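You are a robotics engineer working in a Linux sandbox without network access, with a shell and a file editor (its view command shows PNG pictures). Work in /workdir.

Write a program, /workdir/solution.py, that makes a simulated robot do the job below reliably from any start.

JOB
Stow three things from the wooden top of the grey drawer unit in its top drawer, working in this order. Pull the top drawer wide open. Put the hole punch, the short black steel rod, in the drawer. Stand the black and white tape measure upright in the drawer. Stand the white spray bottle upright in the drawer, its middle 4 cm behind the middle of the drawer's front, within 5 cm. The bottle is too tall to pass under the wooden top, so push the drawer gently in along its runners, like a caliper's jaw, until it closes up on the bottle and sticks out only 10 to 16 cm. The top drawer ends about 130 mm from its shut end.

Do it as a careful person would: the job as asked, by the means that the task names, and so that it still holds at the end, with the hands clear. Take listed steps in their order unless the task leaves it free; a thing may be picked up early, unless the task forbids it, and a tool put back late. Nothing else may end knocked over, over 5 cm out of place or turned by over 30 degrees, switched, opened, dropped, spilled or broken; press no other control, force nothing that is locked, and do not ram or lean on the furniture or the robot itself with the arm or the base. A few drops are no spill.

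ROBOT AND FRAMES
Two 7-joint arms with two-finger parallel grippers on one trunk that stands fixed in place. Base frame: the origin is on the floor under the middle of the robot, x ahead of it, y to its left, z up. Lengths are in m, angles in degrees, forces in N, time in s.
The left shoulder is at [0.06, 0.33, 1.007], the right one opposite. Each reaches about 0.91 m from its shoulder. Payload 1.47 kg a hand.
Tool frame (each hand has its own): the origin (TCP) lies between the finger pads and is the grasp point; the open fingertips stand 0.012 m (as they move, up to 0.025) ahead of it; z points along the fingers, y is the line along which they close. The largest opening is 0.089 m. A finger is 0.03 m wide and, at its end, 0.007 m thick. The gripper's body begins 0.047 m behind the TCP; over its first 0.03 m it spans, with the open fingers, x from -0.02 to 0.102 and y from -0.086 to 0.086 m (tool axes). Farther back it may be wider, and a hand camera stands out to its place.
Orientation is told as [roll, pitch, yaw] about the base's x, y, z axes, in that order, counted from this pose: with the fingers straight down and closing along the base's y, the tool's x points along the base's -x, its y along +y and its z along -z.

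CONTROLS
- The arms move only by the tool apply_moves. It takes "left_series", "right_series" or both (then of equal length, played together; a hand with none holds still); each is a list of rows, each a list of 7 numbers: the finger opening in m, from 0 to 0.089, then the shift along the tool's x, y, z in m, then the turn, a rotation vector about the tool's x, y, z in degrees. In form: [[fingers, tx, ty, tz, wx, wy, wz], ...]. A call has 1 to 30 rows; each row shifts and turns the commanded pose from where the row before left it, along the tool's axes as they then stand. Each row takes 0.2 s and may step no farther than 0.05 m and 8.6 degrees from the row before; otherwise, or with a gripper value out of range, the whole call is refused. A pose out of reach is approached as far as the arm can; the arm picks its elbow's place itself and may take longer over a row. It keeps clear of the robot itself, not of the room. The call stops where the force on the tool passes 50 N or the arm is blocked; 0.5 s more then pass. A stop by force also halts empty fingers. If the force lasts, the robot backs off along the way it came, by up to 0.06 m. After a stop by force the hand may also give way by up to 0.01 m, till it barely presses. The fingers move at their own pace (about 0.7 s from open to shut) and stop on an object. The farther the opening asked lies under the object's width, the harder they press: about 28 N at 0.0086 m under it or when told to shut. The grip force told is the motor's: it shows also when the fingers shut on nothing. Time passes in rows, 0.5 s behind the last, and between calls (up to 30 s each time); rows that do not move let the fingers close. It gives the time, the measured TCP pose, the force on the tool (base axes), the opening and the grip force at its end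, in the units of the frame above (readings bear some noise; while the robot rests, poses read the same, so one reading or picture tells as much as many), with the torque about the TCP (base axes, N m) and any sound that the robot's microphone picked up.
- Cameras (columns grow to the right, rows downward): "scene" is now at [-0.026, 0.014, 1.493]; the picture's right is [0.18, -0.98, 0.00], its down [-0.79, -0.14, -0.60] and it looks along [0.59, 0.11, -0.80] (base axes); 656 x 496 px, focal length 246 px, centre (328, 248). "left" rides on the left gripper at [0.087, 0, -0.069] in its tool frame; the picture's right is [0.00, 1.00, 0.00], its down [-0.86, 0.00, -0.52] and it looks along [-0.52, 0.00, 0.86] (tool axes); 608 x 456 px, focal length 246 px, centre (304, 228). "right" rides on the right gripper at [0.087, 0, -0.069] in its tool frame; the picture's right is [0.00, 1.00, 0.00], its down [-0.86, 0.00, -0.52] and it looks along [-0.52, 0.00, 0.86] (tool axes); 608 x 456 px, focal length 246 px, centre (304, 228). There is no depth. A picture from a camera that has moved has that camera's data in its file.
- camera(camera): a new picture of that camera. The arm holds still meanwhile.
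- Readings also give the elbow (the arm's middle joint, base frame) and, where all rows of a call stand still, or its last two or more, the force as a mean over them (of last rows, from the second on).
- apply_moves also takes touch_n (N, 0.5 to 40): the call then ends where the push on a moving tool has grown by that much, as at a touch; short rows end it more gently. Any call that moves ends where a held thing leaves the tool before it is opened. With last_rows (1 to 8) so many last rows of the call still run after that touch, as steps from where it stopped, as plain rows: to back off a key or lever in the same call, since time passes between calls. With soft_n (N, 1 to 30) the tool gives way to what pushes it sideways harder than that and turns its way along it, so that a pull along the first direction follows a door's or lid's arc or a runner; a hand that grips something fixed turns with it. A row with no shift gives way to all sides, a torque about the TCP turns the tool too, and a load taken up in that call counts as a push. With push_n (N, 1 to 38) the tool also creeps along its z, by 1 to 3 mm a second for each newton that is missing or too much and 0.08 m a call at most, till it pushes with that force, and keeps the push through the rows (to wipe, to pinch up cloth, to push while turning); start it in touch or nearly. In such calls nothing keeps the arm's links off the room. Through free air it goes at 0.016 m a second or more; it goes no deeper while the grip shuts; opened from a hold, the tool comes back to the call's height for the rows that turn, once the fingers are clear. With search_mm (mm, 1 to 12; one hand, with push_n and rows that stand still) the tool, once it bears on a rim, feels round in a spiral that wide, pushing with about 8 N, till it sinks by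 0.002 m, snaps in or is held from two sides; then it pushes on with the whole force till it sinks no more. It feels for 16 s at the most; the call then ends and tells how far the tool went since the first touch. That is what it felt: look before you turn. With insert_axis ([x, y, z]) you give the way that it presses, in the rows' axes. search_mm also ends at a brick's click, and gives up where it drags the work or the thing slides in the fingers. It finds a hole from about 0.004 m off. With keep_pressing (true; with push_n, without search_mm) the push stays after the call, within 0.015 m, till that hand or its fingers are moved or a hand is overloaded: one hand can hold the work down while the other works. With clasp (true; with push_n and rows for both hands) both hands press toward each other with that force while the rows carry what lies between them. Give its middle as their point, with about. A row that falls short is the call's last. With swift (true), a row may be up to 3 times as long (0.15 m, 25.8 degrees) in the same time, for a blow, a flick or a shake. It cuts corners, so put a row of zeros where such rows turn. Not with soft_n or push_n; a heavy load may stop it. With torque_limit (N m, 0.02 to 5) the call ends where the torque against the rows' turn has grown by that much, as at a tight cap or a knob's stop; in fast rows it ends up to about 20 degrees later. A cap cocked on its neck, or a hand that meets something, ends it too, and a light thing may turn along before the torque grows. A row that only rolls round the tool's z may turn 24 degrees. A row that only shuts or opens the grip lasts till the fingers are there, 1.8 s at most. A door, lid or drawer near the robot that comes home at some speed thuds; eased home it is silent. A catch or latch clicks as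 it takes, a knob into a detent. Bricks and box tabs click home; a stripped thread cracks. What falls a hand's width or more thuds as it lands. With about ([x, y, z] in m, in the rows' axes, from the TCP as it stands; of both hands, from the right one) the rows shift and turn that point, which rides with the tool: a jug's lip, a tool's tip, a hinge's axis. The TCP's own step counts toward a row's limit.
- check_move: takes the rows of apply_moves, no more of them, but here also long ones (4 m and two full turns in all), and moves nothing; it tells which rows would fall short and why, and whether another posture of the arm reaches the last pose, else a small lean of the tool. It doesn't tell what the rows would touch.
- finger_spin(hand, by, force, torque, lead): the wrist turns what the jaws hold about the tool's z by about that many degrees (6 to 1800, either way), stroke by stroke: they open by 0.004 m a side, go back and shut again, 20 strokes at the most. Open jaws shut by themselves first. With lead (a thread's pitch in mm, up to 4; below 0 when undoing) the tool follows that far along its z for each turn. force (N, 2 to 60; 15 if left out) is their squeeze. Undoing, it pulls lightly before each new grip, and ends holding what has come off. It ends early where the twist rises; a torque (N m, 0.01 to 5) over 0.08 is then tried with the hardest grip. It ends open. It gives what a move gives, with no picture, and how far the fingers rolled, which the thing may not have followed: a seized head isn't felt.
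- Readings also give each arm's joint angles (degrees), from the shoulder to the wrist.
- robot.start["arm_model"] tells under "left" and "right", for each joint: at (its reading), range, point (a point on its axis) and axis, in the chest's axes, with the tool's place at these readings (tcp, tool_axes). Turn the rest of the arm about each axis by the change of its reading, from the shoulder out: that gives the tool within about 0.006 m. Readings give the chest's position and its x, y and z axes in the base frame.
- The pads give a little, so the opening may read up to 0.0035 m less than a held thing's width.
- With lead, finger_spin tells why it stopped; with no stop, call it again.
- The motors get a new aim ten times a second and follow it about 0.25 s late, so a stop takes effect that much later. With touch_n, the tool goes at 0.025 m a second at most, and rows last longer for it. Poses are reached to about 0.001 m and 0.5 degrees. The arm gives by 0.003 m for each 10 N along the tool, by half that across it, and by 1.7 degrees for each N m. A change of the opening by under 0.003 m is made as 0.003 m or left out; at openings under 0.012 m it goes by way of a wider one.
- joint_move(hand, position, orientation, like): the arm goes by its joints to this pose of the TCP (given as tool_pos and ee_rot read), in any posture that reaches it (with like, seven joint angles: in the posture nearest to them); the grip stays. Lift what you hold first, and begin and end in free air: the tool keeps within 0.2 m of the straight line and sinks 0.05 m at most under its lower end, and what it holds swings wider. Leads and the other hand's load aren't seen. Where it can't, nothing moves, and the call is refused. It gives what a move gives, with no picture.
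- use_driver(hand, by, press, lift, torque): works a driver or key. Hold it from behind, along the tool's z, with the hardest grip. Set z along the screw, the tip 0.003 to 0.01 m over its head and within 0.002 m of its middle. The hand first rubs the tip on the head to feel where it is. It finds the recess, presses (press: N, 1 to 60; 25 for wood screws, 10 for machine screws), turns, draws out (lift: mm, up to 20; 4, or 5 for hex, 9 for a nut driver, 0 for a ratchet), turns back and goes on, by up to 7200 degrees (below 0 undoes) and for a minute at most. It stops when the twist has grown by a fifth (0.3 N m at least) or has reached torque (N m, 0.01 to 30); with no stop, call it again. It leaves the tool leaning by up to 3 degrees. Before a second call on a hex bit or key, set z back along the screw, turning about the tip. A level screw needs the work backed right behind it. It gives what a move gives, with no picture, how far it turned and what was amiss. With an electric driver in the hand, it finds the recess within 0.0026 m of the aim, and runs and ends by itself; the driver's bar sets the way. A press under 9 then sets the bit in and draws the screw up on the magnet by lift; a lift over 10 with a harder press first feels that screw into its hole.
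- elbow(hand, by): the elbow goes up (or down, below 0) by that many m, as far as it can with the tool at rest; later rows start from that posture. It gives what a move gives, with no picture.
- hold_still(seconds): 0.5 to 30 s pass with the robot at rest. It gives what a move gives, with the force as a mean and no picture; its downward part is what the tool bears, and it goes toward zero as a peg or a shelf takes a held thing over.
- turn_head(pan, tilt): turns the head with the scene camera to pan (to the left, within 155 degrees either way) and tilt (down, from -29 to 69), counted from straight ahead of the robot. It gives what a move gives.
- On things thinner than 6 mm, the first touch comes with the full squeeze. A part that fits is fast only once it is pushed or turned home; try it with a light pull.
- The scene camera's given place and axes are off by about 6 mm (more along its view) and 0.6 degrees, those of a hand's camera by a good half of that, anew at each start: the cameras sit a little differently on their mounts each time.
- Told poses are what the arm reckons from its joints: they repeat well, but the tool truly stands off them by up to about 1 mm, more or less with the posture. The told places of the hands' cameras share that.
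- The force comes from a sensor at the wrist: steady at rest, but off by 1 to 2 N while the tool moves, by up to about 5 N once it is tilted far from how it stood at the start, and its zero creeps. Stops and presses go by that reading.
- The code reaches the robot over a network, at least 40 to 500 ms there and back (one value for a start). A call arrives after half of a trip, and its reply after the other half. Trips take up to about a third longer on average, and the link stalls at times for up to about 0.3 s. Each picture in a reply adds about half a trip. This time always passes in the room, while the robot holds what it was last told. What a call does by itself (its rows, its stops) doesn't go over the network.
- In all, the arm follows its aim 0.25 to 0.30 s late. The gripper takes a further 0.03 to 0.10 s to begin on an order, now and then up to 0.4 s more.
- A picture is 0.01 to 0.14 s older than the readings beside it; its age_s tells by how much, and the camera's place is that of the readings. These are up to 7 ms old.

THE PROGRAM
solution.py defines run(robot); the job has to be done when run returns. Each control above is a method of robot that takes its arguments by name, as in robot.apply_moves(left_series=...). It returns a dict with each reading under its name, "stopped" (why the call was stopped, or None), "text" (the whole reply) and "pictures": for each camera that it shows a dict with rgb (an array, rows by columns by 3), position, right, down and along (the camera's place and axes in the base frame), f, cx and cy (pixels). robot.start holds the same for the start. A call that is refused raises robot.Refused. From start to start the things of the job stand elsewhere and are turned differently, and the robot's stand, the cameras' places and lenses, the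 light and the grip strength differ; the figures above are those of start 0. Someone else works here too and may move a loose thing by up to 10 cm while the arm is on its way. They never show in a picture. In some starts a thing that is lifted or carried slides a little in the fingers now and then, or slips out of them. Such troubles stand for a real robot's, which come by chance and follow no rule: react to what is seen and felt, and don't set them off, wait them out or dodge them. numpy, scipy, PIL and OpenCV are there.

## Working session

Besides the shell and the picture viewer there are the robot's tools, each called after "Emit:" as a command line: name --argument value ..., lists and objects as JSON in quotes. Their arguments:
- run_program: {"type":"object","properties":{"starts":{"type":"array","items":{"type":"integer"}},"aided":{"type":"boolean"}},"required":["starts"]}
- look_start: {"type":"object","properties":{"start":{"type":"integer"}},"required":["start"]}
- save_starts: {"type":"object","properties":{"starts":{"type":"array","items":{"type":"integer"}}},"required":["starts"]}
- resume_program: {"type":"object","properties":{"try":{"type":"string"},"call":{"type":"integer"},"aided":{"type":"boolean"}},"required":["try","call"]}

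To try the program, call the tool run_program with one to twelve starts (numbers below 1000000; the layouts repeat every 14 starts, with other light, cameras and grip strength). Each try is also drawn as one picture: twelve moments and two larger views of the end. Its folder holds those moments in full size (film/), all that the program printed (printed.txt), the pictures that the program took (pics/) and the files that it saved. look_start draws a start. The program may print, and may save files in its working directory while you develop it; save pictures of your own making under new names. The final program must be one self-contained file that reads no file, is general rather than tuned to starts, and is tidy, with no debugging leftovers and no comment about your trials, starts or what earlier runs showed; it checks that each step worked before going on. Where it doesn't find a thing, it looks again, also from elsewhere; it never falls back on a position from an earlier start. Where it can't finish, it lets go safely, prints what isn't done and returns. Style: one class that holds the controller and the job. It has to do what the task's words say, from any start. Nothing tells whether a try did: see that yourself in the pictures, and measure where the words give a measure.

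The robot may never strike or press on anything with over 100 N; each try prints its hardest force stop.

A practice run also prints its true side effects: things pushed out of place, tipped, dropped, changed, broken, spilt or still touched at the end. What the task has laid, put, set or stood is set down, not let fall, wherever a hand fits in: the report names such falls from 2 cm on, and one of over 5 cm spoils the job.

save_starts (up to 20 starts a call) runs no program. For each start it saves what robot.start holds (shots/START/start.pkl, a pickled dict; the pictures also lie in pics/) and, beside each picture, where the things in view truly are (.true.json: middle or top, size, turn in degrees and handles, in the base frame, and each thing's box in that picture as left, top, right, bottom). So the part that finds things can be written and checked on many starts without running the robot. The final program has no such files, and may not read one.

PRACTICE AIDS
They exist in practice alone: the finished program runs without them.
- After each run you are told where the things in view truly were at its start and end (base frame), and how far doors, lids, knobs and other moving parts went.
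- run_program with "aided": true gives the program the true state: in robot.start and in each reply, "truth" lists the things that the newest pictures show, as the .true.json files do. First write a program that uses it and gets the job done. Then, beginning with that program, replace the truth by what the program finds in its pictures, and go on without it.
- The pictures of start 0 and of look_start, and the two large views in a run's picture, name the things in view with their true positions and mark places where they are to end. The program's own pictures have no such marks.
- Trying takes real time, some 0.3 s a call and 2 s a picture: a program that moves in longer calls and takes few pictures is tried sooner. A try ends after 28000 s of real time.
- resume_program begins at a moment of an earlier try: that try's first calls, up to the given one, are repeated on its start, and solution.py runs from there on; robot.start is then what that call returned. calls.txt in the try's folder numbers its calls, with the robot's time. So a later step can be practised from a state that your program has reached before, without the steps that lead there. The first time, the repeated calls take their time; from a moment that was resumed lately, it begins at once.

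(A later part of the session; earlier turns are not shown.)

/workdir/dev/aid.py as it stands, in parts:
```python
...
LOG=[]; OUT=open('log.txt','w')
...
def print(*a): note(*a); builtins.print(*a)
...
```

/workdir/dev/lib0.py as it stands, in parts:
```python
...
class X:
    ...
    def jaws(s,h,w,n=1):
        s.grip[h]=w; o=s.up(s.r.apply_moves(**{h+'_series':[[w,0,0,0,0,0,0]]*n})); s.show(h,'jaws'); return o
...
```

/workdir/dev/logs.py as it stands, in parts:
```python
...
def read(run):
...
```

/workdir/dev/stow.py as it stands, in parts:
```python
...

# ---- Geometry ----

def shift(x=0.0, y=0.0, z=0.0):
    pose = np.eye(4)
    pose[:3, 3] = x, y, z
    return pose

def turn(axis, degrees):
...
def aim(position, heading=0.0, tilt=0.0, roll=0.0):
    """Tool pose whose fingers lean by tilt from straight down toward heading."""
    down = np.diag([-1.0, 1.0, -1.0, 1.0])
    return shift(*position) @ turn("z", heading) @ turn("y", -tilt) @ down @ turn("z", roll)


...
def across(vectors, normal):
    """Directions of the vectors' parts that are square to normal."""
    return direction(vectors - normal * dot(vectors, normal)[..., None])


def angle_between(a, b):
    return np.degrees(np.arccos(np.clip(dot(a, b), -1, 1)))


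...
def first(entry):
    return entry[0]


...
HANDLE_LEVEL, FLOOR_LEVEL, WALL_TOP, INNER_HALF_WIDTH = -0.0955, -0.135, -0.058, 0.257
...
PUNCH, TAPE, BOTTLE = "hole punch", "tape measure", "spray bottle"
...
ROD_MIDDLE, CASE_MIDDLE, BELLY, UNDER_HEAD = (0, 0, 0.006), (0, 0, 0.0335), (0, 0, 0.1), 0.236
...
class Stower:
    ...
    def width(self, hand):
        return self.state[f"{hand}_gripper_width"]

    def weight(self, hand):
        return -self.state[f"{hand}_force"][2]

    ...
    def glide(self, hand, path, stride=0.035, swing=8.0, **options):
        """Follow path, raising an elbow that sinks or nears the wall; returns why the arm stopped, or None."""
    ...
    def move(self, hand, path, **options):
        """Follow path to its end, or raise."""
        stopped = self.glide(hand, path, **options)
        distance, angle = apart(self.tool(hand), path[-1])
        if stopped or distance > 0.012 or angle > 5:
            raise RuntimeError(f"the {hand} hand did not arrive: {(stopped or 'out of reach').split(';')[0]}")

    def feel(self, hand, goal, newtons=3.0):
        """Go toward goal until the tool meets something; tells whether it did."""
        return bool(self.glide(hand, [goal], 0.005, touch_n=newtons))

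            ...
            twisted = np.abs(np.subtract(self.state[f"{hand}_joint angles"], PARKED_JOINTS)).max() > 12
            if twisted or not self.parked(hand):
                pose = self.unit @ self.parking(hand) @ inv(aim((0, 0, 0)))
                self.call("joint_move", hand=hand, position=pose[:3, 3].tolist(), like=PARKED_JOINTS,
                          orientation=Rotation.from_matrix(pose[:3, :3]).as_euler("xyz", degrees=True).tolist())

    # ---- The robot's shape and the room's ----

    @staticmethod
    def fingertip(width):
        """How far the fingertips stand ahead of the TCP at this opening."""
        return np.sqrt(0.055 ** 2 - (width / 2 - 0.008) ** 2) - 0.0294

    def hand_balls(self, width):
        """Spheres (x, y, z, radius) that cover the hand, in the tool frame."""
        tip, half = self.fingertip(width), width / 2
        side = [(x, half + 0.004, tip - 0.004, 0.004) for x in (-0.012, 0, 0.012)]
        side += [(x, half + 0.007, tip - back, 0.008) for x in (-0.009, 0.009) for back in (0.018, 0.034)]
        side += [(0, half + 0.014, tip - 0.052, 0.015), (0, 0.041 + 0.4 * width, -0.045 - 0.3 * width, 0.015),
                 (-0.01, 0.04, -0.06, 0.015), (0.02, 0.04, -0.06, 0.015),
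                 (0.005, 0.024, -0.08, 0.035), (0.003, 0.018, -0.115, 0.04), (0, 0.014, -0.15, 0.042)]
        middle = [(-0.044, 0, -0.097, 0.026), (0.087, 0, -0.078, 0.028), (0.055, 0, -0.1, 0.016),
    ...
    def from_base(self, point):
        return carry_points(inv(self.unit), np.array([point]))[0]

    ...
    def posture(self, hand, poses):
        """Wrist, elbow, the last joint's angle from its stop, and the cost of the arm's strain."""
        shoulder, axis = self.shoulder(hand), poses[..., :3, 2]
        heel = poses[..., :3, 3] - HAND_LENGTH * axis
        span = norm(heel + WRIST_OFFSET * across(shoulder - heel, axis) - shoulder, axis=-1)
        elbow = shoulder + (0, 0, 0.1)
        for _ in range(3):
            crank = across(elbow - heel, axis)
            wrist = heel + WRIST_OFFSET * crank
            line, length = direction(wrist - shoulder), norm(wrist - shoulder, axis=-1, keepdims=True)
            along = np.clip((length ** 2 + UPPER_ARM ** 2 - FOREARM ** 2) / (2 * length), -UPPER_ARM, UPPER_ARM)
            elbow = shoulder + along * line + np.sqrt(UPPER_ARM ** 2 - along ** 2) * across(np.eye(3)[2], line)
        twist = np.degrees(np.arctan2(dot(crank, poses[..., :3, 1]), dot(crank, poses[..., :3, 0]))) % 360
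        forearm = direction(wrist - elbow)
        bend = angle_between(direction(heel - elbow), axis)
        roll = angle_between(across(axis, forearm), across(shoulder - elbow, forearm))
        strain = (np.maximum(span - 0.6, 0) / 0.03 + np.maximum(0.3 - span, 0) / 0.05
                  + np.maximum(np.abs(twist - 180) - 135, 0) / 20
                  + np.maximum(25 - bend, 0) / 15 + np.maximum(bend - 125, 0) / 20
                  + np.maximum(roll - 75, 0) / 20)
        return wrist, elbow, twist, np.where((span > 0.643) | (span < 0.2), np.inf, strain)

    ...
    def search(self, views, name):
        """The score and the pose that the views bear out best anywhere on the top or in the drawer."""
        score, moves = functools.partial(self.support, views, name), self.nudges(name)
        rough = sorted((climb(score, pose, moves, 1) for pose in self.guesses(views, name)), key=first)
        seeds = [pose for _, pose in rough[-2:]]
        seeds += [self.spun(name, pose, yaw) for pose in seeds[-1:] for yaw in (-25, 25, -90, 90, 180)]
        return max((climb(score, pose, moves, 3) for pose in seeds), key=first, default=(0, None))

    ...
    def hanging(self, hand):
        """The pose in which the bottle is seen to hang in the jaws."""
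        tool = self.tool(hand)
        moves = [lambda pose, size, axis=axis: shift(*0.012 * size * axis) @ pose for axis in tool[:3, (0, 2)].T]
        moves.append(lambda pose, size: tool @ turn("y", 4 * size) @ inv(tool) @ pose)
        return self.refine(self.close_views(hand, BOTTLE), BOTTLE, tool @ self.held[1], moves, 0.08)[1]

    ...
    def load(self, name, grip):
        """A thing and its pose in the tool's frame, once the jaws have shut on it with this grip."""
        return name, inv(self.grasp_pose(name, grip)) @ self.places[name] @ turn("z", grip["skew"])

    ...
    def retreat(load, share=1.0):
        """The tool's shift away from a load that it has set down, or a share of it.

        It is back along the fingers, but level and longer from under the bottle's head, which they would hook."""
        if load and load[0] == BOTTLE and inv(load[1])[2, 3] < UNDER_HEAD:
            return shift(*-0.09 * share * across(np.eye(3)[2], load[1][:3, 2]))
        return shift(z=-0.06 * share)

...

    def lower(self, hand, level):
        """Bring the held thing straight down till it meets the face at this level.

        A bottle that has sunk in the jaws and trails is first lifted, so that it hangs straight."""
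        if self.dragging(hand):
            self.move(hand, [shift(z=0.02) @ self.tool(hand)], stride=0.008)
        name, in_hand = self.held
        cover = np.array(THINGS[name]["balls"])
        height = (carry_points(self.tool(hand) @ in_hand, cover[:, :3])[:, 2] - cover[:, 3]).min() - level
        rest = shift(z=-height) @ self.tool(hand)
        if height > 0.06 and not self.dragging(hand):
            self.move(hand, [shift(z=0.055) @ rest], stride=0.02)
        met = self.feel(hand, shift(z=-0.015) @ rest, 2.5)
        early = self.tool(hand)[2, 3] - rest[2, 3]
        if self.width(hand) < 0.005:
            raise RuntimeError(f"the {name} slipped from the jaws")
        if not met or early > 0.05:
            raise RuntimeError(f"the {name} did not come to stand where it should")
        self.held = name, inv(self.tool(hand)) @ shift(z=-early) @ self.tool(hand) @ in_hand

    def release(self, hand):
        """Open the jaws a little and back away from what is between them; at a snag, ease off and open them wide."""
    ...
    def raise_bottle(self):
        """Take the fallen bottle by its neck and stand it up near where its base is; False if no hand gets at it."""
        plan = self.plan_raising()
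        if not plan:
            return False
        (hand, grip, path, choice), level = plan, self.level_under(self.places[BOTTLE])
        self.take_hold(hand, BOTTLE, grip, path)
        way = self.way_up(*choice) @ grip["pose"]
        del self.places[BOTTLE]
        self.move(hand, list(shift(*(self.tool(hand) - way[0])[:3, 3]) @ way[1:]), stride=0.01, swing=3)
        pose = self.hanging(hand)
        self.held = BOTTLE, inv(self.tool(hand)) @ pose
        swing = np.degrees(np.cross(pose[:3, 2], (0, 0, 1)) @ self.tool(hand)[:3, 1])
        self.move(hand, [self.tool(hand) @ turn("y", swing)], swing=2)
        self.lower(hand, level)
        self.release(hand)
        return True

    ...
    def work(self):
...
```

View /workdir/dev/m430.png

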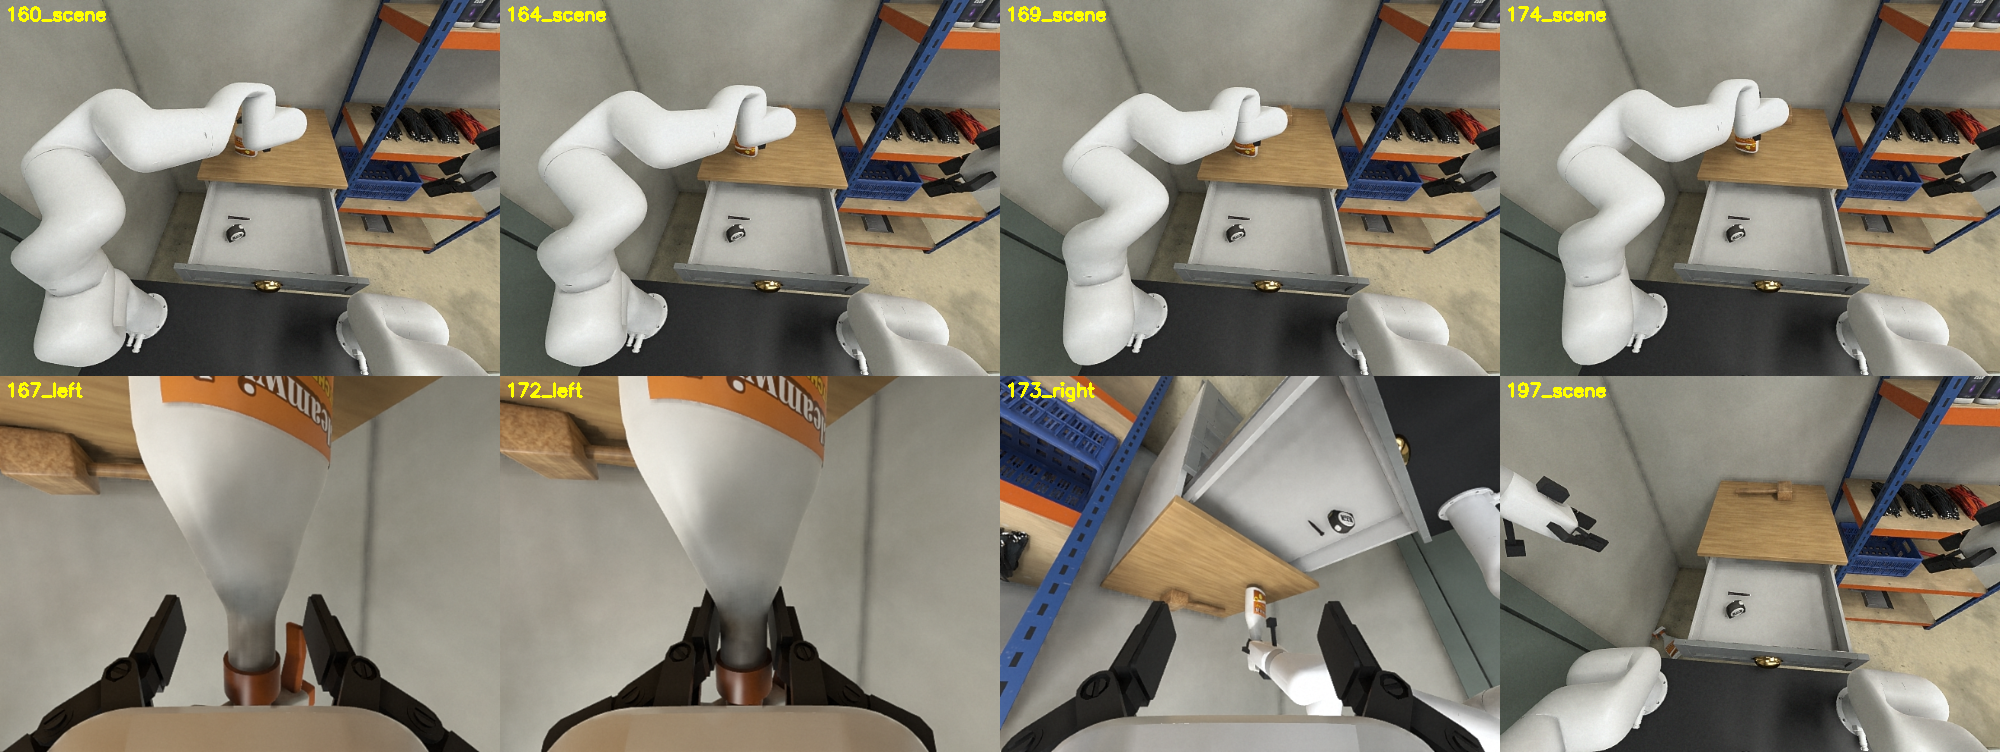

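```bash
cd /workdir/dev; sed -n 100,126p ../runs/051_start430/calls.txt | awk '{printf "%s %s %s | ", $1,$2,$4} END{print ""}'; cat > ../solution.py <<'E'
def run(robot):
    s=robot.start
    print({k:s[k] for k in ('t','left_tool_pos','left_ee_rot','left_force','left_wrist_torque','left_gripper_width','left_joint angles','left_elbow','stopped') if k in s})
    print([l for l in s['text'].split('\n') if 'heard' in l or 'stop' in l])
    for c in ('left','right','scene'):
        r=robot.camera(camera=c)
        print([(t['name'],t['centre'],t.get('yaw'),t.get('tilt')) for t in r.get('truth',[]) if t['name']=='spray bottle'])
E
```

```text
100 206.8 joint_move | 101 207.1 camera | 102 207.7 camera | 103 208.2 camera | 104 211.8 check_move | 105 215.1 apply_moves | 106 218.4 apply_moves | 107 221.7 apply_moves | 108 223.1 apply_moves | 109 223.4 camera | 110 225.7 check_move | 111 228.9 apply_moves | 112 232.1 apply_moves | 113 235.4 apply_moves | 114 237.0 apply_moves | 115 238.3 joint_move | 116 239.4 check_move | 117 239.9 check_move | 118 240.3 check_move | 119 240.7 check_move | 120 241.1 check_move | 121 241.5 check_move | 122 241.8 check_move | 123 242.3 check_move | 124 242.7 check_move | 125 243.1 check_move | 126 246.4 apply_moves | 
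```

Emit:
resume_program --try "051_start430" --call 156 --aided true

```text
start 430: the program ran to its end; ended at 283 s after 3 calls; force stops 0; side effects: spray is still touched; picture: runs/052_start430/film.png
truly, at the start (base frame, m): top drawer middle [0.775, -0.05, 0.779], slid to 0.0 (shut 0.0, open 0.475); hole punch middle [0.648, -0.053, 0.901], turned 180.0 degrees; tape measure middle [0.754, -0.073, 0.928], turned -89.0 degrees; spray bottle middle [0.709, 0.07, 1.03], turned -108.0 degrees; spray bottle trigger middle [0.72, 0.105, 1.12], turned to -0.0 degrees (shut 0.0, open 20.0)
truly, at the end (base frame, m): top drawer middle [0.381, -0.05, 0.779], slid to 0.3942 (shut 0.0, open 0.475); hole punch middle [0.431, 0.073, 0.766], turned 177.0 degrees; top drawer inside top [0.447, -0.05, 0.76], turned -90.0 degrees; tape measure middle [0.348, 0.077, 0.794], turned -60.0 degrees; spray bottle middle [0.438, -0.05, 1.052], turned -124.0 degrees; spray bottle trigger middle [0.459, -0.019, 1.142], turned to -0.0 degrees (shut 0.0, open 20.0)
truly, parts that move: top drawer slides from 0 (shut) to 475 (open) mm: 0 at the start, 0 to 394.2 on the way, 394.2 at the end; spray bottle trigger turns from 0 (shut) to 20 (open) degrees: -0 at the start, -0 to -0 on the way, -0 at the end; second drawer slides from 0 (shut) to 475 (open) mm: 0 at the start, 0 to 0 on the way, 0 at the end; third drawer slides from 0 (shut) to 475 (open) mm: 0 at the start, 0 to 0 on the way, 0 at the end
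{'t': 281.8, 'left_tool_pos': [0.433, -0.0533, 1.1131], 'left_ee_rot': [-0.3, -65.1, 10.6], 'left_force': [-1.0, -2.0, -7.6], 'left_wrist_torque': [0.16, -0.12, 0.19], 'left_gripper_width': 0.032, 'left_joint angles': [80.1, -3.4, -12.7, 116.8, -71.5, 70.0, -72.5], 'left_elbow': [0.0771, 0.2989, 1.3029], 'stopped': None}
[]
[('spray bottle', [0.438, -0.05, 1.052], -124.0, 1)]
[('spray bottle', [0.438, -0.05, 1.052], -124.0, 1)]
[('spray bottle', [0.438, -0.05, 1.052], -124.0, 1)]
```

Emit:
resume_program --try "051_start430" --call 159 --aided true

```text
start 430: the program ran to its end; ended at 291 s after 3 calls; force stops 0; side effects: none; picture: runs/053_start430/film.png
truly, at the start (base frame, m): top drawer middle [0.775, -0.05, 0.779], slid to 0.0 (shut 0.0, open 0.475); hole punch middle [0.648, -0.053, 0.901], turned 180.0 degrees; tape measure middle [0.754, -0.073, 0.928], turned -89.0 degrees; spray bottle middle [0.709, 0.07, 1.03], turned -108.0 degrees; spray bottle trigger middle [0.72, 0.105, 1.12], turned to -0.0 degrees (shut 0.0, open 20.0)
truly, at the end (base frame, m): top drawer middle [0.381, -0.05, 0.779], slid to 0.3942 (shut 0.0, open 0.475); hole punch middle [0.431, 0.073, 0.766], turned 177.0 degrees; tape measure middle [0.348, 0.077, 0.794], turned -60.0 degrees; spray bottle middle [0.437, -0.05, 0.895], turned -119.0 degrees; spray bottle trigger middle [0.455, -0.018, 0.986], turned to -0.0 degrees (shut 0.0, open 20.0)
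truly, parts that move: top drawer slides from 0 (shut) to 475 (open) mm: 0 at the start, 0 to 394.2 on the way, 394.2 at the end; spray bottle trigger turns from 0 (shut) to 20 (open) degrees: -0 at the start, -0 to -0 on the way, -0 at the end
{'t': 289.6, 'left_tool_pos': [0.4332, -0.0537, 0.9534], 'left_ee_rot': [-0.4, -65.3, 10.7], 'left_force': [-1.6, -2.0, 0.2], 'left_wrist_torque': [0.13, -0.16, 0.15], 'left_gripper_width': 0.0528, 'left_joint angles': [82.5, 9.9, -17.5, 125.6, -79.1, 60.8, -50.5], 'left_elbow': [0.0889, 0.233, 1.2871], 'stopped': None}
[]
[('spray bottle', [0.437, -0.05, 0.895], -119.0, 0)]
[('spray bottle', [0.437, -0.05, 0.895], -119.0, 0)]
[('spray bottle', [0.437, -0.05, 0.895], -119.0, 0)]
```

Emit:
resume_program --try "051_start430" --call 160 --aided true

```text
start 430: the program ran to its end; ended at 297 s after 3 calls; force stops 0; side effects: none; picture: runs/054_start430/film.png
truly, at the start (base frame, m): top drawer middle [0.775, -0.05, 0.779], slid to 0.0 (shut 0.0, open 0.475); hole punch middle [0.648, -0.053, 0.901], turned 180.0 degrees; tape measure middle [0.754, -0.073, 0.928], turned -89.0 degrees; spray bottle middle [0.709, 0.07, 1.03], turned -108.0 degrees; spray bottle trigger middle [0.72, 0.105, 1.12], turned to -0.0 degrees (shut 0.0, open 20.0)
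truly, at the end (base frame, m): top drawer middle [0.381, -0.05, 0.779], slid to 0.3942 (shut 0.0, open 0.475); hole punch middle [0.431, 0.073, 0.766], turned 177.0 degrees; tape measure middle [0.348, 0.077, 0.794], turned -60.0 degrees; spray bottle middle [0.438, -0.048, 0.895], turned -122.0 degrees; spray bottle trigger middle [0.457, -0.018, 0.986], turned to -0.0 degrees (shut 0.0, open 20.0)
truly, parts that move: top drawer slides from 0 (shut) to 475 (open) mm: 0 at the start, 0 to 394.2 on the way, 394.2 at the end; spray bottle trigger turns from 0 (shut) to 20 (open) degrees: -0 at the start, -0 to -0 on the way, -0 at the end
{'t': 294.9, 'left_tool_pos': [0.3794, -0.0631, 1.021], 'left_ee_rot': [-0.4, -65.4, 10.6], 'left_force': [-1.4, -2.1, 0.0], 'left_wrist_torque': [0.14, -0.18, 0.16], 'left_gripper_width': 0.0528, 'left_joint angles': [86.2, 1.1, -12.1, 124.9, -72.4, 71.3, -58.0], 'left_elbow': [0.0751, 0.2739, 1.2989], 'stopped': None}
[]
[('spray bottle', [0.438, -0.048, 0.895], -122.0, 0)]
[('spray bottle', [0.438, -0.048, 0.895], -122.0, 0)]
[('spray bottle', [0.438, -0.048, 0.895], -122.0, 0)]
```

```bash
cd /workdir/dev; python - <<'E'
import glob,re,ast,numpy as np,collections
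rows=[]
for f in sorted(glob.glob('../runs/0[34]*/log.txt')):
    L=open(f).read().split('\n'); name=None; prev=None
    for l in L:
        if l.startswith('PLAN'): name=l.split()[1]
        if l.startswith('RAISE'): name='raise'
        m=re.match(r"\s+([\d.]+) ([lr]) n(\d+) (\{.*\})? ?(\[.*?\]) F (\[.*?\]) M (\[.*?\]) w ([\d.]+)",l)
        if m:
            cur=dict(t=float(m[1]),h=m[2],n=int(m[3]),o=m[4],p=ast.literal_eval(m[5]),F=ast.literal_eval(m[6]),w=float(m[8]),touch='TOUCH' in l,l=l)
            if cur['o'] and "2.5" in cur['o'] and prev and prev['h']==cur['h']:
                r=re.search(r'stopped in row (\d+)',l)
                rows.append((name,f[8:20],cur['F'][2]-prev['F'][2],prev['F'][2],prev['p'][2]-cur['p'][2],cur['n'],int(r[1]) if r else -1,cur['touch'],cur['w']))
            prev=cur
for n in ('hole','tape','spray','raise'):
    R=[r for r in rows if r[0]==n and r[7]]
    d=np.array([r[2] for r in R]); print(n,len(R),'dF pct',np.round(np.percentile(d,[0,1,5,25,50,75,95,100]),1),'hang',np.round(np.percentile([r[3] for r in R],[5,50,95]),1))
    for r in R:
        if r[2]<1.2 or r[5]-r[6]>5: print('    ',r)
E
```

```text
hole 18 dF pct [0.6 0.6 0.6 0.8 1.  1.1 1.5 1.6] hang [-1.5 -0.7 -0.1]
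     ('hole', '043_start44/', 0.7999999999999999, -1.7, 0.0565, 15, 14, True, 0.0108)
     ('hole', '043_start53/', 0.6, -0.7, 0.056600000000000004, 15, 14, True, 0.0106)
     ('hole', '043_start58/', 1.0, -0.8, 0.055499999999999994, 14, 14, True, 0.0108)
     ('hole', '043_start72/', 1.1, 0.0, 0.05650000000000001, 15, 14, True, 0.0109)
     ('hole', '048_start140', 0.7, -0.1, 0.0559, 14, 14, True, 0.0108)
     ('hole', '048_start141', 0.6, -0.3, 0.05620000000000001, 14, 14, True, 0.0106)
     ('hole', '048_start142', 0.8, -0.9, 0.0558, 14, 14, True, 0.0109)
     ('hole', '048_start143', 1.1, -0.4, 0.05650000000000001, 15, 14, True, 0.0108)
     ('hole', '048_start144', 0.8, -0.6, 0.056799999999999996, 15, 14, True, 0.0107)
     ('hole', '048_start145', 0.7999999999999999, -0.7, 0.056100000000000004, 14, 14, True, 0.0109)
     ('hole', '048_start146', 0.7999999999999999, -0.7, 0.0566, 14, 13, True, 0.0107)
     ('hole', '048_start148', 1.1, -0.5, 0.055200000000000006, 14, 13, True, 0.0108)
     ('hole', '048_start149', 1.1, -0.7, 0.0557, 14, 13, True, 0.0109)
     ('hole', '048_start150', 1.0, -0.9, 0.05569999999999999, 14, 13, True, 0.0108)
     ('hole', '048_start151', 1.1, -1.0, 0.055999999999999994, 14, 13, True, 0.0109)
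tape 18 dF pct [-0.3 -0.3 -0.2 -0.1  0.1  0.4  0.8  0.9] hang [-3.3 -2.4 -1.5]
     ('tape', '043_start44/', -0.19999999999999996, -1.1, 0.054099999999999995, 15, 14, True, 0.032)
     ('tape', '043_start47/', 0.30000000000000004, -2.1, 0.0531, 14, 13, True, 0.032)
     ('tape', '043_start53/', 0.5, -2.1, 0.054099999999999995, 14, 13, True, 0.0726)
     ('tape', '043_start58/', 0.0, -2.5, 0.05449999999999999, 14, 13, True, 0.032)
     ('tape', '043_start62/', 0.3999999999999999, -3.1, 0.05450000000000001, 15, 14, True, 0.032)
     ('tape', '043_start72/', -0.2999999999999998, -2.6, 0.05430000000000001, 15, 14, True, 0.0319)
     ('tape', '048_start140', 0.0, -2.3, 0.0549, 14, 13, True, 0.032)
     ('tape', '048_start141', 0.5, -2.7, 0.054599999999999996, 14, 13, True, 0.0718)
     ('tape', '048_start142', 0.7999999999999998, -2.3, 0.0555, 15, 14, True, 0.0319)
     ('tape', '048_start143', -0.20000000000000018, -2.3, 0.054, 15, 13, True, 0.0319)
     ('tape', '048_start144', -0.20000000000000018, -2.9, 0.049300000000000004, 15, 12, True, 0.0319)
     ('tape', '048_start145', -0.10000000000000009, -2.4, 0.0558, 15, 14, True, 0.032)
     ('tape', '048_start146', 0.30000000000000027, -4.2, 0.054, 15, 14, True, 0.0319)
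     ('tape', '048_start147', 0.10000000000000009, -2.6, 0.055, 15, 14, True, 0.032)
     ('tape', '048_start148', 0.0, -2.3, 0.0567, 15, 14, True, 0.032)
     ('tape', '048_start149', 0.0, -1.6, 0.0553, 15, 14, True, 0.032)
     ('tape', '048_start150', 0.10000000000000009, -2.9, 0.053, 14, 13, True, 0.072)
     ('tape', '048_start151', 0.8999999999999999, -3.1, 0.054400000000000004, 14, 13, True, 0.0719)
spray 35 dF pct [-1.4 -0.8  0.4  1.9  2.2  2.6  4.2  6.7] hang [-8.4 -8.  -6.7]
     ('spray', '038_start202', 1.5999999999999996, -8.0, 0.014100000000000001, 12, 5, True, 0.024)
     ('spray', '043_start44/', 0.39999999999999947, -7.1, 0.04959999999999999, 14, 12, True, 0.032)
     ('spray', '043_start47/', -1.4000000000000004, -6.0, 0.0, 9, 2, True, 0.0239)
     ('spray', '048_start141', 0.29999999999999893, -8.2, 0.025699999999999987, 9, 8, True, 0.0239)
     ('spray', '048_start147', 1.2000000000000002, -7.2, 0.0184, 14, 6, True, 0.024)
     ('spray', '048_start149', 6.700000000000001, -8.3, 0.0040000000000000036, 12, 4, True, 0.0239)
     ('spray', '048_start150', 6.299999999999999, -8.2, 0.006599999999999995, 12, 5, True, 0.0239)
     ('spray', '048_start151', 2.4000000000000004, -8.0, 0.019299999999999984, 13, 7, True, 0.0239)
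     ('spray', '048_start151', 2.5, -8.0, 0.018600000000000005, 12, 6, True, 0.0239)
raise 11 dF pct [0.7 0.9 1.6 2.5 2.8 3.1 3.3 3.4] hang [-10.7  -7.9  -7.4]
     ('raise', '046_start417', 0.7000000000000002, -7.5, 0.019599999999999992, 10, 6, True, 0.0323)
```

Emit:
resume_program --try "051_start430" --call 158

```text
start 430: the program ran to its end; ended at 287 s after 3 calls; force stops 0; side effects: spray is still touched; picture: runs/055_start430/film.png
truly, at the start (base frame, m): top drawer middle [0.775, -0.05, 0.779], slid to 0.0 (shut 0.0, open 0.475); hole punch middle [0.648, -0.053, 0.901], turned 180.0 degrees; tape measure middle [0.754, -0.073, 0.928], turned -89.0 degrees; spray bottle middle [0.709, 0.07, 1.03], turned -108.0 degrees; spray bottle trigger middle [0.72, 0.105, 1.12], turned to -0.0 degrees (shut 0.0, open 20.0)
truly, at the end (base frame, m): top drawer middle [0.381, -0.05, 0.779], slid to 0.3942 (shut 0.0, open 0.475); hole punch middle [0.431, 0.073, 0.766], turned 177.0 degrees; top drawer inside top [0.447, -0.05, 0.76], turned -90.0 degrees; tape measure middle [0.348, 0.077, 0.794], turned -60.0 degrees; spray bottle middle [0.428, -0.053, 0.925], turned -125.0 degrees; spray bottle trigger middle [0.472, -0.018, 1.004], turned to -0.0 degrees (shut 0.0, open 20.0)
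truly, parts that move: top drawer slides from 0 (shut) to 475 (open) mm: 0 at the start, 0 to 394.2 on the way, 394.2 at the end; spray bottle trigger turns from 0 (shut) to 20 (open) degrees: -0 at the start, -0 to -0 on the way, -0 at the end
{'t': 285.5, 'left_tool_pos': [0.4329, -0.0537, 0.9987], 'left_ee_rot': [0.1, -65.3, 10.2], 'left_force': [-1.5, -1.7, -7.8], 'left_wrist_torque': [0.22, -0.2, 0.12], 'left_gripper_width': 0.034, 'left_joint angles': [77.6, 4.8, -11.7, 124.3, -77.1, 63.9, -57.0], 'left_elbow': [0.0871, 0.2579, 1.2949], 'stopped': "stopped in row 4 (left hand): the force on the tool changed by as much as was asked; the commanded pose now lies on the row's line, as far along as the tool got"}
["stopped in row 4 (left hand): the force on the tool changed by as much as was asked; the commanded pose now lies on the row's line, as far along as the tool got"]
[]
[]
[]
```

Emit:
resume_program --try "051_start430" --call 165

```text
start 430: the program ran to its end; ended at 310 s after 3 calls; force stops 0; side effects: none; picture: runs/056_start430/film.png
truly, at the start (base frame, m): top drawer middle [0.775, -0.05, 0.779], slid to 0.0 (shut 0.0, open 0.475); hole punch middle [0.648, -0.053, 0.901], turned 180.0 degrees; tape measure middle [0.754, -0.073, 0.928], turned -89.0 degrees; spray bottle middle [0.709, 0.07, 1.03], turned -108.0 degrees; spray bottle trigger middle [0.72, 0.105, 1.12], turned to -0.0 degrees (shut 0.0, open 20.0)
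truly, at the end (base frame, m): top drawer middle [0.381, -0.05, 0.779], slid to 0.3942 (shut 0.0, open 0.475); hole punch middle [0.431, 0.073, 0.766], turned 177.0 degrees; tape measure middle [0.348, 0.077, 0.794], turned -60.0 degrees; spray bottle middle [0.437, -0.05, 0.895], turned -119.0 degrees; spray bottle trigger middle [0.455, -0.018, 0.986], turned to -0.0 degrees (shut 0.0, open 20.0)
truly, parts that move: top drawer slides from 0 (shut) to 475 (open) mm: 0 at the start, 0 to 394.2 on the way, 394.2 at the end; spray bottle trigger turns from 0 (shut) to 20 (open) degrees: -0 at the start, -0 to -0 on the way, -0 at the end
{'t': 308.0, 'left_tool_pos': [0.3022, 0.3812, 1.1495], 'left_ee_rot': [-0.7, -28.3, -44.8], 'left_force': [0.4, -1.1, -0.3], 'left_wrist_torque': [0.13, 0.04, -0.02], 'left_gripper_width': 0.0876, 'left_joint angles': [-9.9, -53.9, -14.8, 133.3, 13.8, 87.9, 115.9], 'left_elbow': [-0.1459, 0.3079, 1.2199], 'stopped': None}
[]
[]
[]
[]
```

```bash
cd /workdir/dev; grep -h "^LOAD" ../runs/04[3-9]*/log.txt | cut -c1-190 | awk 'NR<=70'; echo; grep -v CHECK ../runs/043_start47/log.txt | grep -n -B6 -A6 "n9 {'touch_n': 2.5}" | cut -c1-210 | tail -40
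```

```text
LOAD 36 spray@[0.175, 0.136, 0.022] e[-1, 2, -1] 1° tilt0 up1.0 seen tilt 2.1 sc 143.0 ag 0.79 mv 3 nominal [-1, 2, 2] 1° tilt0 up1.0
LOAD 36 spray@[0.152, 0.234, 0.003] e[6, 5, 3] -0° tilt0 up1.0 seen tilt 1.8 sc 573.4 ag 0.90 mv 22 nominal [2, 2, 25] -0° tilt0 up1.0 BAD
LOAD 51 spray@[0.15, 0.228, 0.024] e[3, -1, -1] -0° tilt0 up1.0 seen tilt 0.6 sc 282.7 ag 0.84 mv 2 nominal [4, 0, 0] -0° tilt0 up1.0
LOAD 66 spray@[-0.071, 0.01, -0.109] e[-1, 6, 1] -0° tilt0 up1.0 seen tilt 0.9 sc 81.9 ag 0.60 mv 8 nominal [-1, -1, 0] -0° tilt0 up1.0
LOAD 29 spray@[0.112, 0.113, 0.027] e[-2, 0, 2] -0° tilt0 up1.0 seen tilt 0.3 sc 377.9 ag 0.85 mv 3 nominal [-4, -1, 1] -0° tilt0 up1.0
LOAD 51 spray@[0.143, -0.075, 0.025] e[-1, -1, 1] 0° tilt0 up1.0 seen tilt 0.5 sc 338.8 ag 0.85 mv 1 nominal [-2, -1, 0] 0° tilt0 up1.0
LOAD 36 spray@[0.179, 0.137, 0.024] e[2, 4, 0] 4° tilt1 up1.0 seen tilt 2.9 sc 128.1 ag 0.73 mv 3 nominal [0, 2, 1] 4° tilt1 up1.0
LOAD 36 spray@[0.135, 0.236, 0.005] e[0, 1, 5] 0° tilt0 up1.0 seen tilt 0.1 sc 347.0 ag 0.86 mv 24 nominal [1, 1, 28] 0° tilt0 up1.0 BAD
LOAD 51 spray@[0.134, 0.239, 0.025] e[1, 2, 1] 0° tilt0 up1.0 seen tilt 0.1 sc 342.8 ag 0.80 mv 0 nominal [1, 2, 1] 0° tilt0 up1.0
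LOAD 66 spray@[-0.07, 0.01, -0.109] e[2, 7, 2] 0° tilt0 up1.0 seen tilt 1.1 sc 225.1 ag 0.82 mv 5 nominal [2, 3, -1] 0° tilt0 up1.0
LOAD 36 spray@[0.18, 0.135, 0.023] e[2, 4, 1] 4° tilt1 up1.0 seen tilt 2.3 sc 137.9 ag 0.78 mv 2 nominal [1, 3, 2] 4° tilt1 up1.0
LOAD 91 spray@[-0.06, -0.004, -0.11] e[2, -6, 8] 0° tilt6 up1.0 seen tilt 3.9 sc 61.3 ag 0.71 mv 13 nominal [-4, 5, 7] 0° tilt6 up1.0
LOAD 106 spray@[-0.062, 0.003, -0.105] e[4, 1, 5] -0° tilt1 up1.0 seen tilt 1.1 sc 112.4 ag 0.66 mv 7 nominal [0, 0, -1] -0° tilt1 up1.0
LOAD 121 spray@[-0.102, 0.001, -0.107] e[-2, 3, 3] 0° tilt0 up1.0 seen tilt 1.3 sc 108.1 ag 0.73 mv 6 nominal [0, 0, -1] 0° tilt0 up1.0
LOAD 27 spray@[-0.053, -0.028, -0.105] e[-1, -6, 12] 3° tilt3 up1.0 seen tilt 1.9 sc 53.8 ag 0.84 mv 11 nominal [-4, 3, 6] 3° tilt3 up1.0
LOAD 42 spray@[-0.052, -0.021, -0.105] e[4, -2, 7] 0° tilt0 up1.0 seen tilt 1.1 sc 127.0 ag 0.69 mv 7 nominal [2, -1, 1] 0° tilt0 up1.0
LOAD 36 spray@[0.137, 0.225, 0.025] e[4, -9, 0] -0° tilt0 up1.0 seen tilt 1.8 sc 369.3 ag 0.68 mv 9 nominal [0, -1, 0] -0° tilt0 up1.0
LOAD 55 spray@[-0.063, 0.019, -0.115] e[5, -6, 2] -0° tilt2 up1.0 seen tilt 0.6 sc 83.4 ag 0.81 mv 8 nominal [4, -2, 8] -0° tilt2 up1.0
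LOAD 70 spray@[-0.067, 0.027, -0.106] e[2, 1, 5] 0° tilt0 up1.0 seen tilt 1.1 sc 133.6 ag 0.93 mv 9 nominal [-6, -2, 1] 0° tilt0 up1.0
LOAD 36 spray@[0.161, 0.167, 0.026] e[-4, 3, 2] 0° tilt0 up1.0 seen tilt 0.7 sc 336.7 ag 0.77 mv 3 nominal [-3, 3, 0] 0° tilt0 up1.0
LOAD 51 spray@[-0.072, 0.011, -0.109] e[0, 4, 2] 0° tilt0 up1.0 seen tilt 0.5 sc 84.2 ag 0.66 mv 2 nominal [0, 5, 1] 0° tilt0 up1.0
LOAD 36 spray@[0.181, 0.137, 0.022] e[2, 4, -1] 2° tilt1 up1.0 seen tilt 1.9 sc 139.1 ag 0.75 mv 5 nominal [-1, 1, 1] 2° tilt1 up1.0
LOAD 51 spray@[-0.132, 0.038, -0.11] e[-1, 4, 0] -0° tilt0 up1.0 seen tilt 1.0 sc 160.7 ag 0.68 mv 4 nominal [0, -1, 0] -0° tilt0 up1.0
LOAD 36 spray@[0.147, 0.202, 0.029] e[-1, 3, 5] 0° tilt0 up1.0 seen tilt 0.0 sc 277.8 ag 0.74 mv 6 nominal [0, 1, 0] 0° tilt0 up1.0
LOAD 51 spray@[-0.17, 0.031, -0.112] e[9, -9, 5] 3° tilt5 up1.0 seen tilt 0.3 sc 301.0 ag 0.76 mv 8 nominal [5, -2, 7] 3° tilt5 up1.0
LOAD 66 spray@[-0.18, 0.052, -0.102] e[2, 3, 8] 1° tilt1 up1.0 seen tilt 1.2 sc 70.7 ag 0.89 mv 10 nominal [-3, 1, -1] 1° tilt1 up1.0
LOAD 36 spray@[0.125, 0.209, 0.026] e[0, -2, 1] -1° tilt1 up1.0 seen tilt 0.4 sc 458.5 ag 0.87 mv 1 nominal [1, -1, 0] -1° tilt1 up1.0
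LOAD 79 spray@[-0.223, -0.039, -0.109] e[4, -7, 1] -0° tilt0 up1.0 seen tilt 1.4 sc 22.3 ag 0.27 mv 7 nominal [0, -2, 1] -0° tilt0 up1.0
LOAD 36 spray@[0.141, 0.227, 0.028] e[-6, -4, 4] 1° tilt0 up1.0 seen tilt 0.5 sc 274.0 ag 0.90 mv 4 nominal [-4, -3, 1] 1° tilt0 up1.0
LOAD 51 spray@[-0.071, 0.001, -0.106] e[-1, 3, 5] 1° tilt0 up1.0 seen tilt 0.5 sc 70.7 ag 0.57 mv 4 nominal [-1, 3, 1] 1° tilt0 up1.0
LOAD 36 spray@[0.145, 0.228, 0.026] e[11, -4, 1] -0° tilt1 up1.0 seen tilt 2.9 sc 332.9 ag 0.75 mv 14 nominal [-1, 1, 1] -0° tilt1 up1.0
LOAD 51 spray@[-0.072, -0.177, -0.107] e[-2, -9, 9] -0° tilt7 up1.0 seen tilt 3.8 sc 18.7 ag 0.66 mv 16 nominal [-3, 7, 7] -0° tilt7 up1.0
LOAD 66 spray@[-0.077, -0.17, -0.11] e[-3, -2, 0] -0° tilt0 up1.0 seen tilt 1.5 sc 33.2 ag 0.50 mv 7 nominal [4, -4, 0] -0° tilt0 up1.0
LOAD 42 spray@[0.162, 0.259, 0.021] e[5, -2, -3] 1° tilt0 up1.0 seen tilt 1.0 sc 274.9 ag 0.70 mv 6 nominal [2, 2, 0] 1° tilt0 up1.0
LOAD 57 spray@[-0.032, -0.005, -0.111] e[2, -4, 0] -0° tilt0 up1.0 seen tilt 0.6 sc 123.0 ag 0.85 mv 1 nominal [2, -3, 0] -0° tilt0 up1.0
LOAD 36 spray@[0.2, 0.065, 0.021] e[4, -7, -2] 0° tilt0 up1.0 seen tilt 0.1 sc 498.8 ag 0.80 mv 4 nominal [4, -7, 3] 0° tilt0 up1.0
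LOAD 52 spray@[-0.129, -0.046, -0.117] e[1, -7, 2] 1° tilt1 up1.0 seen tilt 0.4 sc 43.3 ag 0.47 mv 8 nominal [3, -1, 8] 1° tilt1 up1.0
LOAD 36 spray@[0.205, 0.248, 0.026] e[-1, 1, 0] 1° tilt0 up1.0 seen tilt 0.8 sc 189.2 ag 0.84 mv 4 nominal [-3, -2, -1] 1° tilt0 up1.0
LOAD 51 spray@[-0.166, 0.043, -0.114] e[-2, 9, 3] -4° tilt4 up1.0 seen tilt 3.8 sc 77.6 ag 0.81 mv 14 nominal [5, -3, 7] -4° tilt4 up1.0
LOAD 66 spray@[-0.158, 0.039, -0.106] e[5, 5, 4] -1° tilt0 up1.0 seen tilt 1.5 sc 51.7 ag 0.80 mv 9 nominal [-1, 1, -2] -1° tilt0 up1.0
LOAD 29 spray@[0.166, 0.12, 0.025] e[-2, -2, 2] -0° tilt0 up1.0 seen tilt 0.0 sc 349.1 ag 0.71 mv 0 nominal [-2, -2, 2] -0° tilt0 up1.0
LOAD 51 spray@[0.141, 0.219, 0.024] e[-7, -6, 0] 1° tilt0 up1.0 seen tilt 1.8 sc 205.5 ag 0.66 mv 9 nominal [0, 0, 0] 1° tilt0 up1.0
LOAD 66 spray@[-0.076, 0.003, -0.115] e[22, 5, -4] -0° tilt0 up1.0 BAD seen tilt 3.8 sc 106.3 ag 0.89 mv 19 nominal [4, 1, -2] -0° tilt0 up1.0
LOAD 29 spray@[0.107, 0.113, 0.026] e[-7, -1, 1] -0° tilt1 up1.0 seen tilt 1.1 sc 272.2 ag 0.85 mv 6 nominal [-1, 1, -2] -0° tilt1 up1.0
LOAD 51 spray@[0.069, -0.065, 0.026] e[-4, 1, 2] -0° tilt0 up1.0 seen tilt 0.5 sc 360.0 ag 0.83 mv 3 nominal [-2, 1, 0] -0° tilt0 up1.0
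LOAD 66 spray@[-0.061, 0.003, -0.134] e[4, 2, -5] 1° tilt3 up1.0 seen tilt 0.4 sc 208.0 ag 0.78 mv 26 nominal [0, 6, 21] 1° tilt3 up1.0 BAD
LOAD 81 spray@[-0.064, 0.022, -0.132] e[15, 11, 1] 0° tilt1 up1.0 BAD seen tilt 4.9 sc 136.3 ag 0.86 mv 28 nominal [4, 1, 25] 0° tilt1 up1.0 BAD
LOAD 96 spray@[-0.071, 0.021, -0.112] e[10, 10, -2] 0° tilt0 up1.0 seen tilt 2.5 sc 107.2 ag 0.86 mv 13 nominal [0, 2, -1] 0° tilt0 up1.0
LOAD 15 spray@[-0.127, 0.005, -0.118] e[3, -1, 2] 2° tilt1 up1.0 seen tilt 1.5 sc 47.9 ag 0.50 mv 6 nominal [3, 0, 8] 2° tilt1 up1.0
LOAD 30 spray@[-0.125, -0.013, -0.115] e[8, -9, -4] -0° tilt0 up1.0 seen tilt 0.2 sc 50.7 ag 0.80 mv 9 nominal [2, -4, 0] -0° tilt0 up1.0

98-INSPECT 33 spray@[0.147, 0.231, 0.0] e[0, 1, 0] 2° tilt0 up1.0 sc 653.1 ag 0.91 mv 0 before [0, 1, 0] 1° tilt0 up1.0
99-  220.9 l n2  [0.1406, 0.2242, 0.2593] F [1.1, 0.7, 2.8] M [-0.11, 0.06, -0.04] w 0.0239 q [155, -29, -101, 79, -69, 97, -87] st 0.0 
100-MOVED 220.9 spray bottle (0.634, 0.177, 1.03, 66.0, 0) -> (0.633, 0.178, 1.03, 46.0, 0)
101-  222.8 l n4  [0.1404, 0.2238, 0.284] F [0.5, 0.1, -6.0] M [-0.08, -0.12, -0.02] w 0.0239 q [158, -29, -101, 74, -70, 100, -89] st 0.0 
102-LOAD 36 spray@[0.152, 0.234, 0.003] e[6, 5, 3] -0° tilt0 up1.0 seen tilt 1.8 sc 573.4 ag 0.90 mv 22 nominal [2, 2, 25] -0° tilt0 up1.0 BAD
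103-Trouble: the spray bottle slid in the jaws.
104:  224.5 l n9 {'touch_n': 2.5} [0.1408, 0.2238, 0.284] F [0.1, -0.2, -7.4] M [-0.03, -0.01, 0.0] w 0.0239 q [158, -30, -101, 74, -70, 100, -89] st 0.0 stopped in row 2 (left hand): TOUCH
105-  225.7 l n2  [0.1409, 0.2239, 0.2841] F [0.3, 0.7, -0.4] M [-0.06, -0.02, -0.02] w 0.0416 q [158, -30, -101, 74, -70, 100, -89] st 0.0 
106-  230.5 l n21 {'touch_n': 3} [0.1145, 0.197, 0.364] F [0.1, 0.4, -0.4] M [-0.04, -0.04, -0.02] w 0.0416 q [175, -40, -87, 53, -94, 122, -96] st 0.6 
107-  233.8 l n12  [-0.097, 0.3508, 0.3243] F [-0.7, 0.4, -0.2] M [-0.05, -0.11, -0.04] w 0.0876 q [119, -35, -52, 90, -56, 142, -43] st 0.0 
108-  236.8 l n12  [-0.2023, 0.4279, 0.3042] F [0.0, 0.1, 0.4] M [-0.03, -0.03, 0.01] w 0.0876 q [74, -32, -53, 90, -11, 139, 26] st 0.7 
109-  239.8 l n12  [-0.1939, 0.4282, 0.3046] F [0.9, 0.2, 0.3] M [-0.01, 0.13, -0.08] w 0.0876 q [24, -43, -33, 111, 7, 107, 91] st 0.0 
110-  241.7 l n6  [-0.1903, 0.4285, 0.3039] F [1.2, 0.0, -0.4] M [-0.03, 0.13, -0.07] w 0.0876 q [2, -53, -18, 124, 8, 91, 125] st 0.0 
```

```bash
cd /workdir/dev; python - <<'E'
s=open('stow.py').read()
def rep(a,b):
    global s
    assert s.count(a)==1,a
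    s=s.replace(a,b)
rep('''    def lower(self, hand, level):
        """Bring the held thing straight down till it meets the face at this level.

        A bottle that has sunk in the jaws and trails is first lifted, so that it hangs straight."""
''','''    def touch_down(self, hand, level):
        """Bring the held thing straight down till it meets the face at this level.

        A bottle that has sunk in the jaws and trails is first lifted, so that it hangs straight. A slide in the
        jaws can feel like a touch, so an early touch has to take weight off the hand or to come again and again."""
''')
rep('''        met = self.feel(hand, shift(z=-0.015) @ rest, 2.5)
        early = self.tool(hand)[2, 3] - rest[2, 3]
        if self.width(hand) < 0.005:
            raise RuntimeError(f"the {name} slipped from the jaws")
        if not met or early > 0.05:
            raise RuntimeError(f"the {name} did not come to stand where it should")
        self.held = name, inv(self.tool(hand)) @ shift(z=-early) @ self.tool(hand) @ in_hand
''','''        borne = self.weight(hand)
        for _ in range(4):
            met = self.feel(hand, shift(z=-0.015) @ rest, 2.5)
            early = self.tool(hand)[2, 3] - rest[2, 3]
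            if self.width(hand) < 0.005:
                raise RuntimeError(f"the {name} slipped from the jaws")
            if not met or early < 0.005 or borne - self.weight(hand) > 2:
                break
        if not met or early > 0.05:
            raise RuntimeError(f"the {name} did not come to stand where it should")
        self.held = name, inv(self.tool(hand)) @ shift(z=-early) @ self.tool(hand) @ in_hand

    def straighten(self, hand):
        """Look how the bottle hangs, and turn it upright about the jaws."""
        pose, tool = self.hanging(hand), self.tool(hand)
        self.held = BOTTLE, inv(tool) @ pose
        self.glide(hand, [tool @ turn("y", np.degrees(np.cross(pose[:3, 2], UP) @ tool[:3, 1]))], swing=2)

    def lower(self, hand, level):
        """Set the held thing down. A bottle that is seen to lean in a grip on its neck is straightened first."""
        self.touch_down(hand, level)
        if self.by_the_neck(self.held) and angle_between(self.hanging(hand)[:3, 2], UP) > 6:
            self.glide(hand, [shift(z=0.015) @ self.tool(hand)], 0.008)
            self.straighten(hand)
            self.touch_down(hand, level)
''')
rep('''        pose = self.hanging(hand)
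        self.held = BOTTLE, inv(self.tool(hand)) @ pose
        swing = np.degrees(np.cross(pose[:3, 2], (0, 0, 1)) @ self.tool(hand)[:3, 1])
        self.move(hand, [self.tool(hand) @ turn("y", swing)], swing=2)
        self.lower(hand, level)
''','''        self.straighten(hand)
        self.lower(hand, level)
''')
rep('''    @staticmethod
    def retreat(load, share=1.0):
''','''    @staticmethod
    def by_the_neck(load):
        return load is not None and load[0] == BOTTLE and inv(load[1])[2, 3] < UNDER_HEAD

    def retreat(self, load, share=1.0):
''')
rep('''        if load and load[0] == BOTTLE and inv(load[1])[2, 3] < UNDER_HEAD:
            return shift(*-0.09 * share * across(np.eye(3)[2], load[1][:3, 2]))
''','''        if self.by_the_neck(load):
            return shift(*-0.09 * share * across(np.eye(3)[2], load[1][:3, 2]))
''')
rep('''# ---- Geometry ----

def shift''','''# ---- Geometry ----

UP = np.array([0.0, 0.0, 1.0])


def shift''')
rep("across(np.eye(3)[2], line)","across(UP, line)")
open('stow.py','w').write(s)
E
awk 'length>120' stow.py; grep -h "^PLAN spray" ../runs/04[3-9]*/log.txt | awk '{print $(NF-4)}' | sort | uniq -c; cat dropb.py; grep -n "def hanging" -A8 stow.py
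```

```text
     37 0.027
      4 0.031
     10 spray

class Dropper(Logged):
    """practice only: opens the jaws once per thing part way along the carry, to exercise the recovery"""
    def __init__(self,robot):
        super().__init__(robot)
        self.rng=np.random.default_rng(int(robot.start['pictures']['scene']['rgb'].sum())%100000)
        self.todo={BOTTLE:self.rng.uniform(0.7,1.1)}
    def glide(self,hand,path,stride=0.035,swing=8.0,**o):
        n=self.held and self.held[0]; f=self.todo.get(n)
        if f and ((stride==0.025 and f<1) or (stride==0.02 and f>=1)):
            rows=self.rows(hand,path,stride,swing); k=int(len(rows)*(f if f<1 else (f-1)*2)); w=self.width(hand)
            rows=rows[:k+3]; k=max(0,len(rows)-4)
            for r in rows[k:]: r[0]=min(0.089,w+0.012)
            for b in range(0,len(rows),30): self.call('apply_moves',**{hand+'_series':rows[b:b+30]})
            del self.todo[n]; note('Trouble DROP',n,round(f,2),np.round(self.tool(hand)[:3,3],3).tolist())
            self.call('hold_still',seconds=1); self.set_jaws(hand,0)
            return 'dropped on purpose'
        return super().glide(hand,path,stride,swing,**o)
def run(robot):
    try: Dropper(robot).work()
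    except Exception: print(traceback.format_exc()[-900:])
    finally: pickle.dump(LOG,open('log.pkl','wb'))
865:    def hanging(self, hand):
866-        """The pose in which the bottle is seen to hang in the jaws."""
867-        tool = self.tool(hand)
868-        moves = [lambda pose, size, axis=axis: shift(*0.012 * size * axis) @ pose for axis in tool[:3, (0, 2)].T]
869-        moves.append(lambda pose, size: tool @ turn("y", 4 * size) @ inv(tool) @ pose)
870-        return self.refine(self.close_views(hand, BOTTLE), BOTTLE, tool @ self.held[1], moves, 0.08)[1]
871-
872-    # ---- Planning ----
873-
```

```bash
cd /workdir/dev; cat > res430.py <<'E'

class Resumed(Logged):
    def shoulder(self,hand): return self.from_base(np.add({'left': [0.06, 0.33, 0.0], 'right': [0.06, -0.33, 0.0]}[hand],[0.0, 0.0, 1.007]))
    def find_unit(self):
        self.lasttruth={}; self.unit=shift(0.5396,-0.05,0.8955); self.opening=0.394; self.ajar=self.unit_touched=True
        self.set_down={PUNCH,TAPE}; self.jaws['left']=0.0; self.tare=-0.2
        U=inv(self.unit)
        self.places={PUNCH:U@shift(0.431,0.073,0.76)@turn('z',87),TAPE:U@shift(0.348,0.077,0.76)@turn('z',-60)}
        T=shift(0.433,-0.0533,1.1131)@turn('z',10.6)@turn('y',-65.1)@turn('x',-0.3)@aim((0,0,0))
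        B=shift(0.438,-0.05,1.052-0.135)@turn('z',-124)@shift(0.0035)
        self.held=BOTTLE,inv(T)@B
        self.lower('left',FLOOR_LEVEL); self.release('left'); self.set_down.add(BOTTLE)
def run(robot):
    try: Resumed(robot).work()
    except Exception: print(traceback.format_exc()[-900:])
    finally: pickle.dump(LOG,open('log.pkl','wb'))
E
cat stow.py aid.py res430.py > ../solution.py
```

```text
(no output)
```

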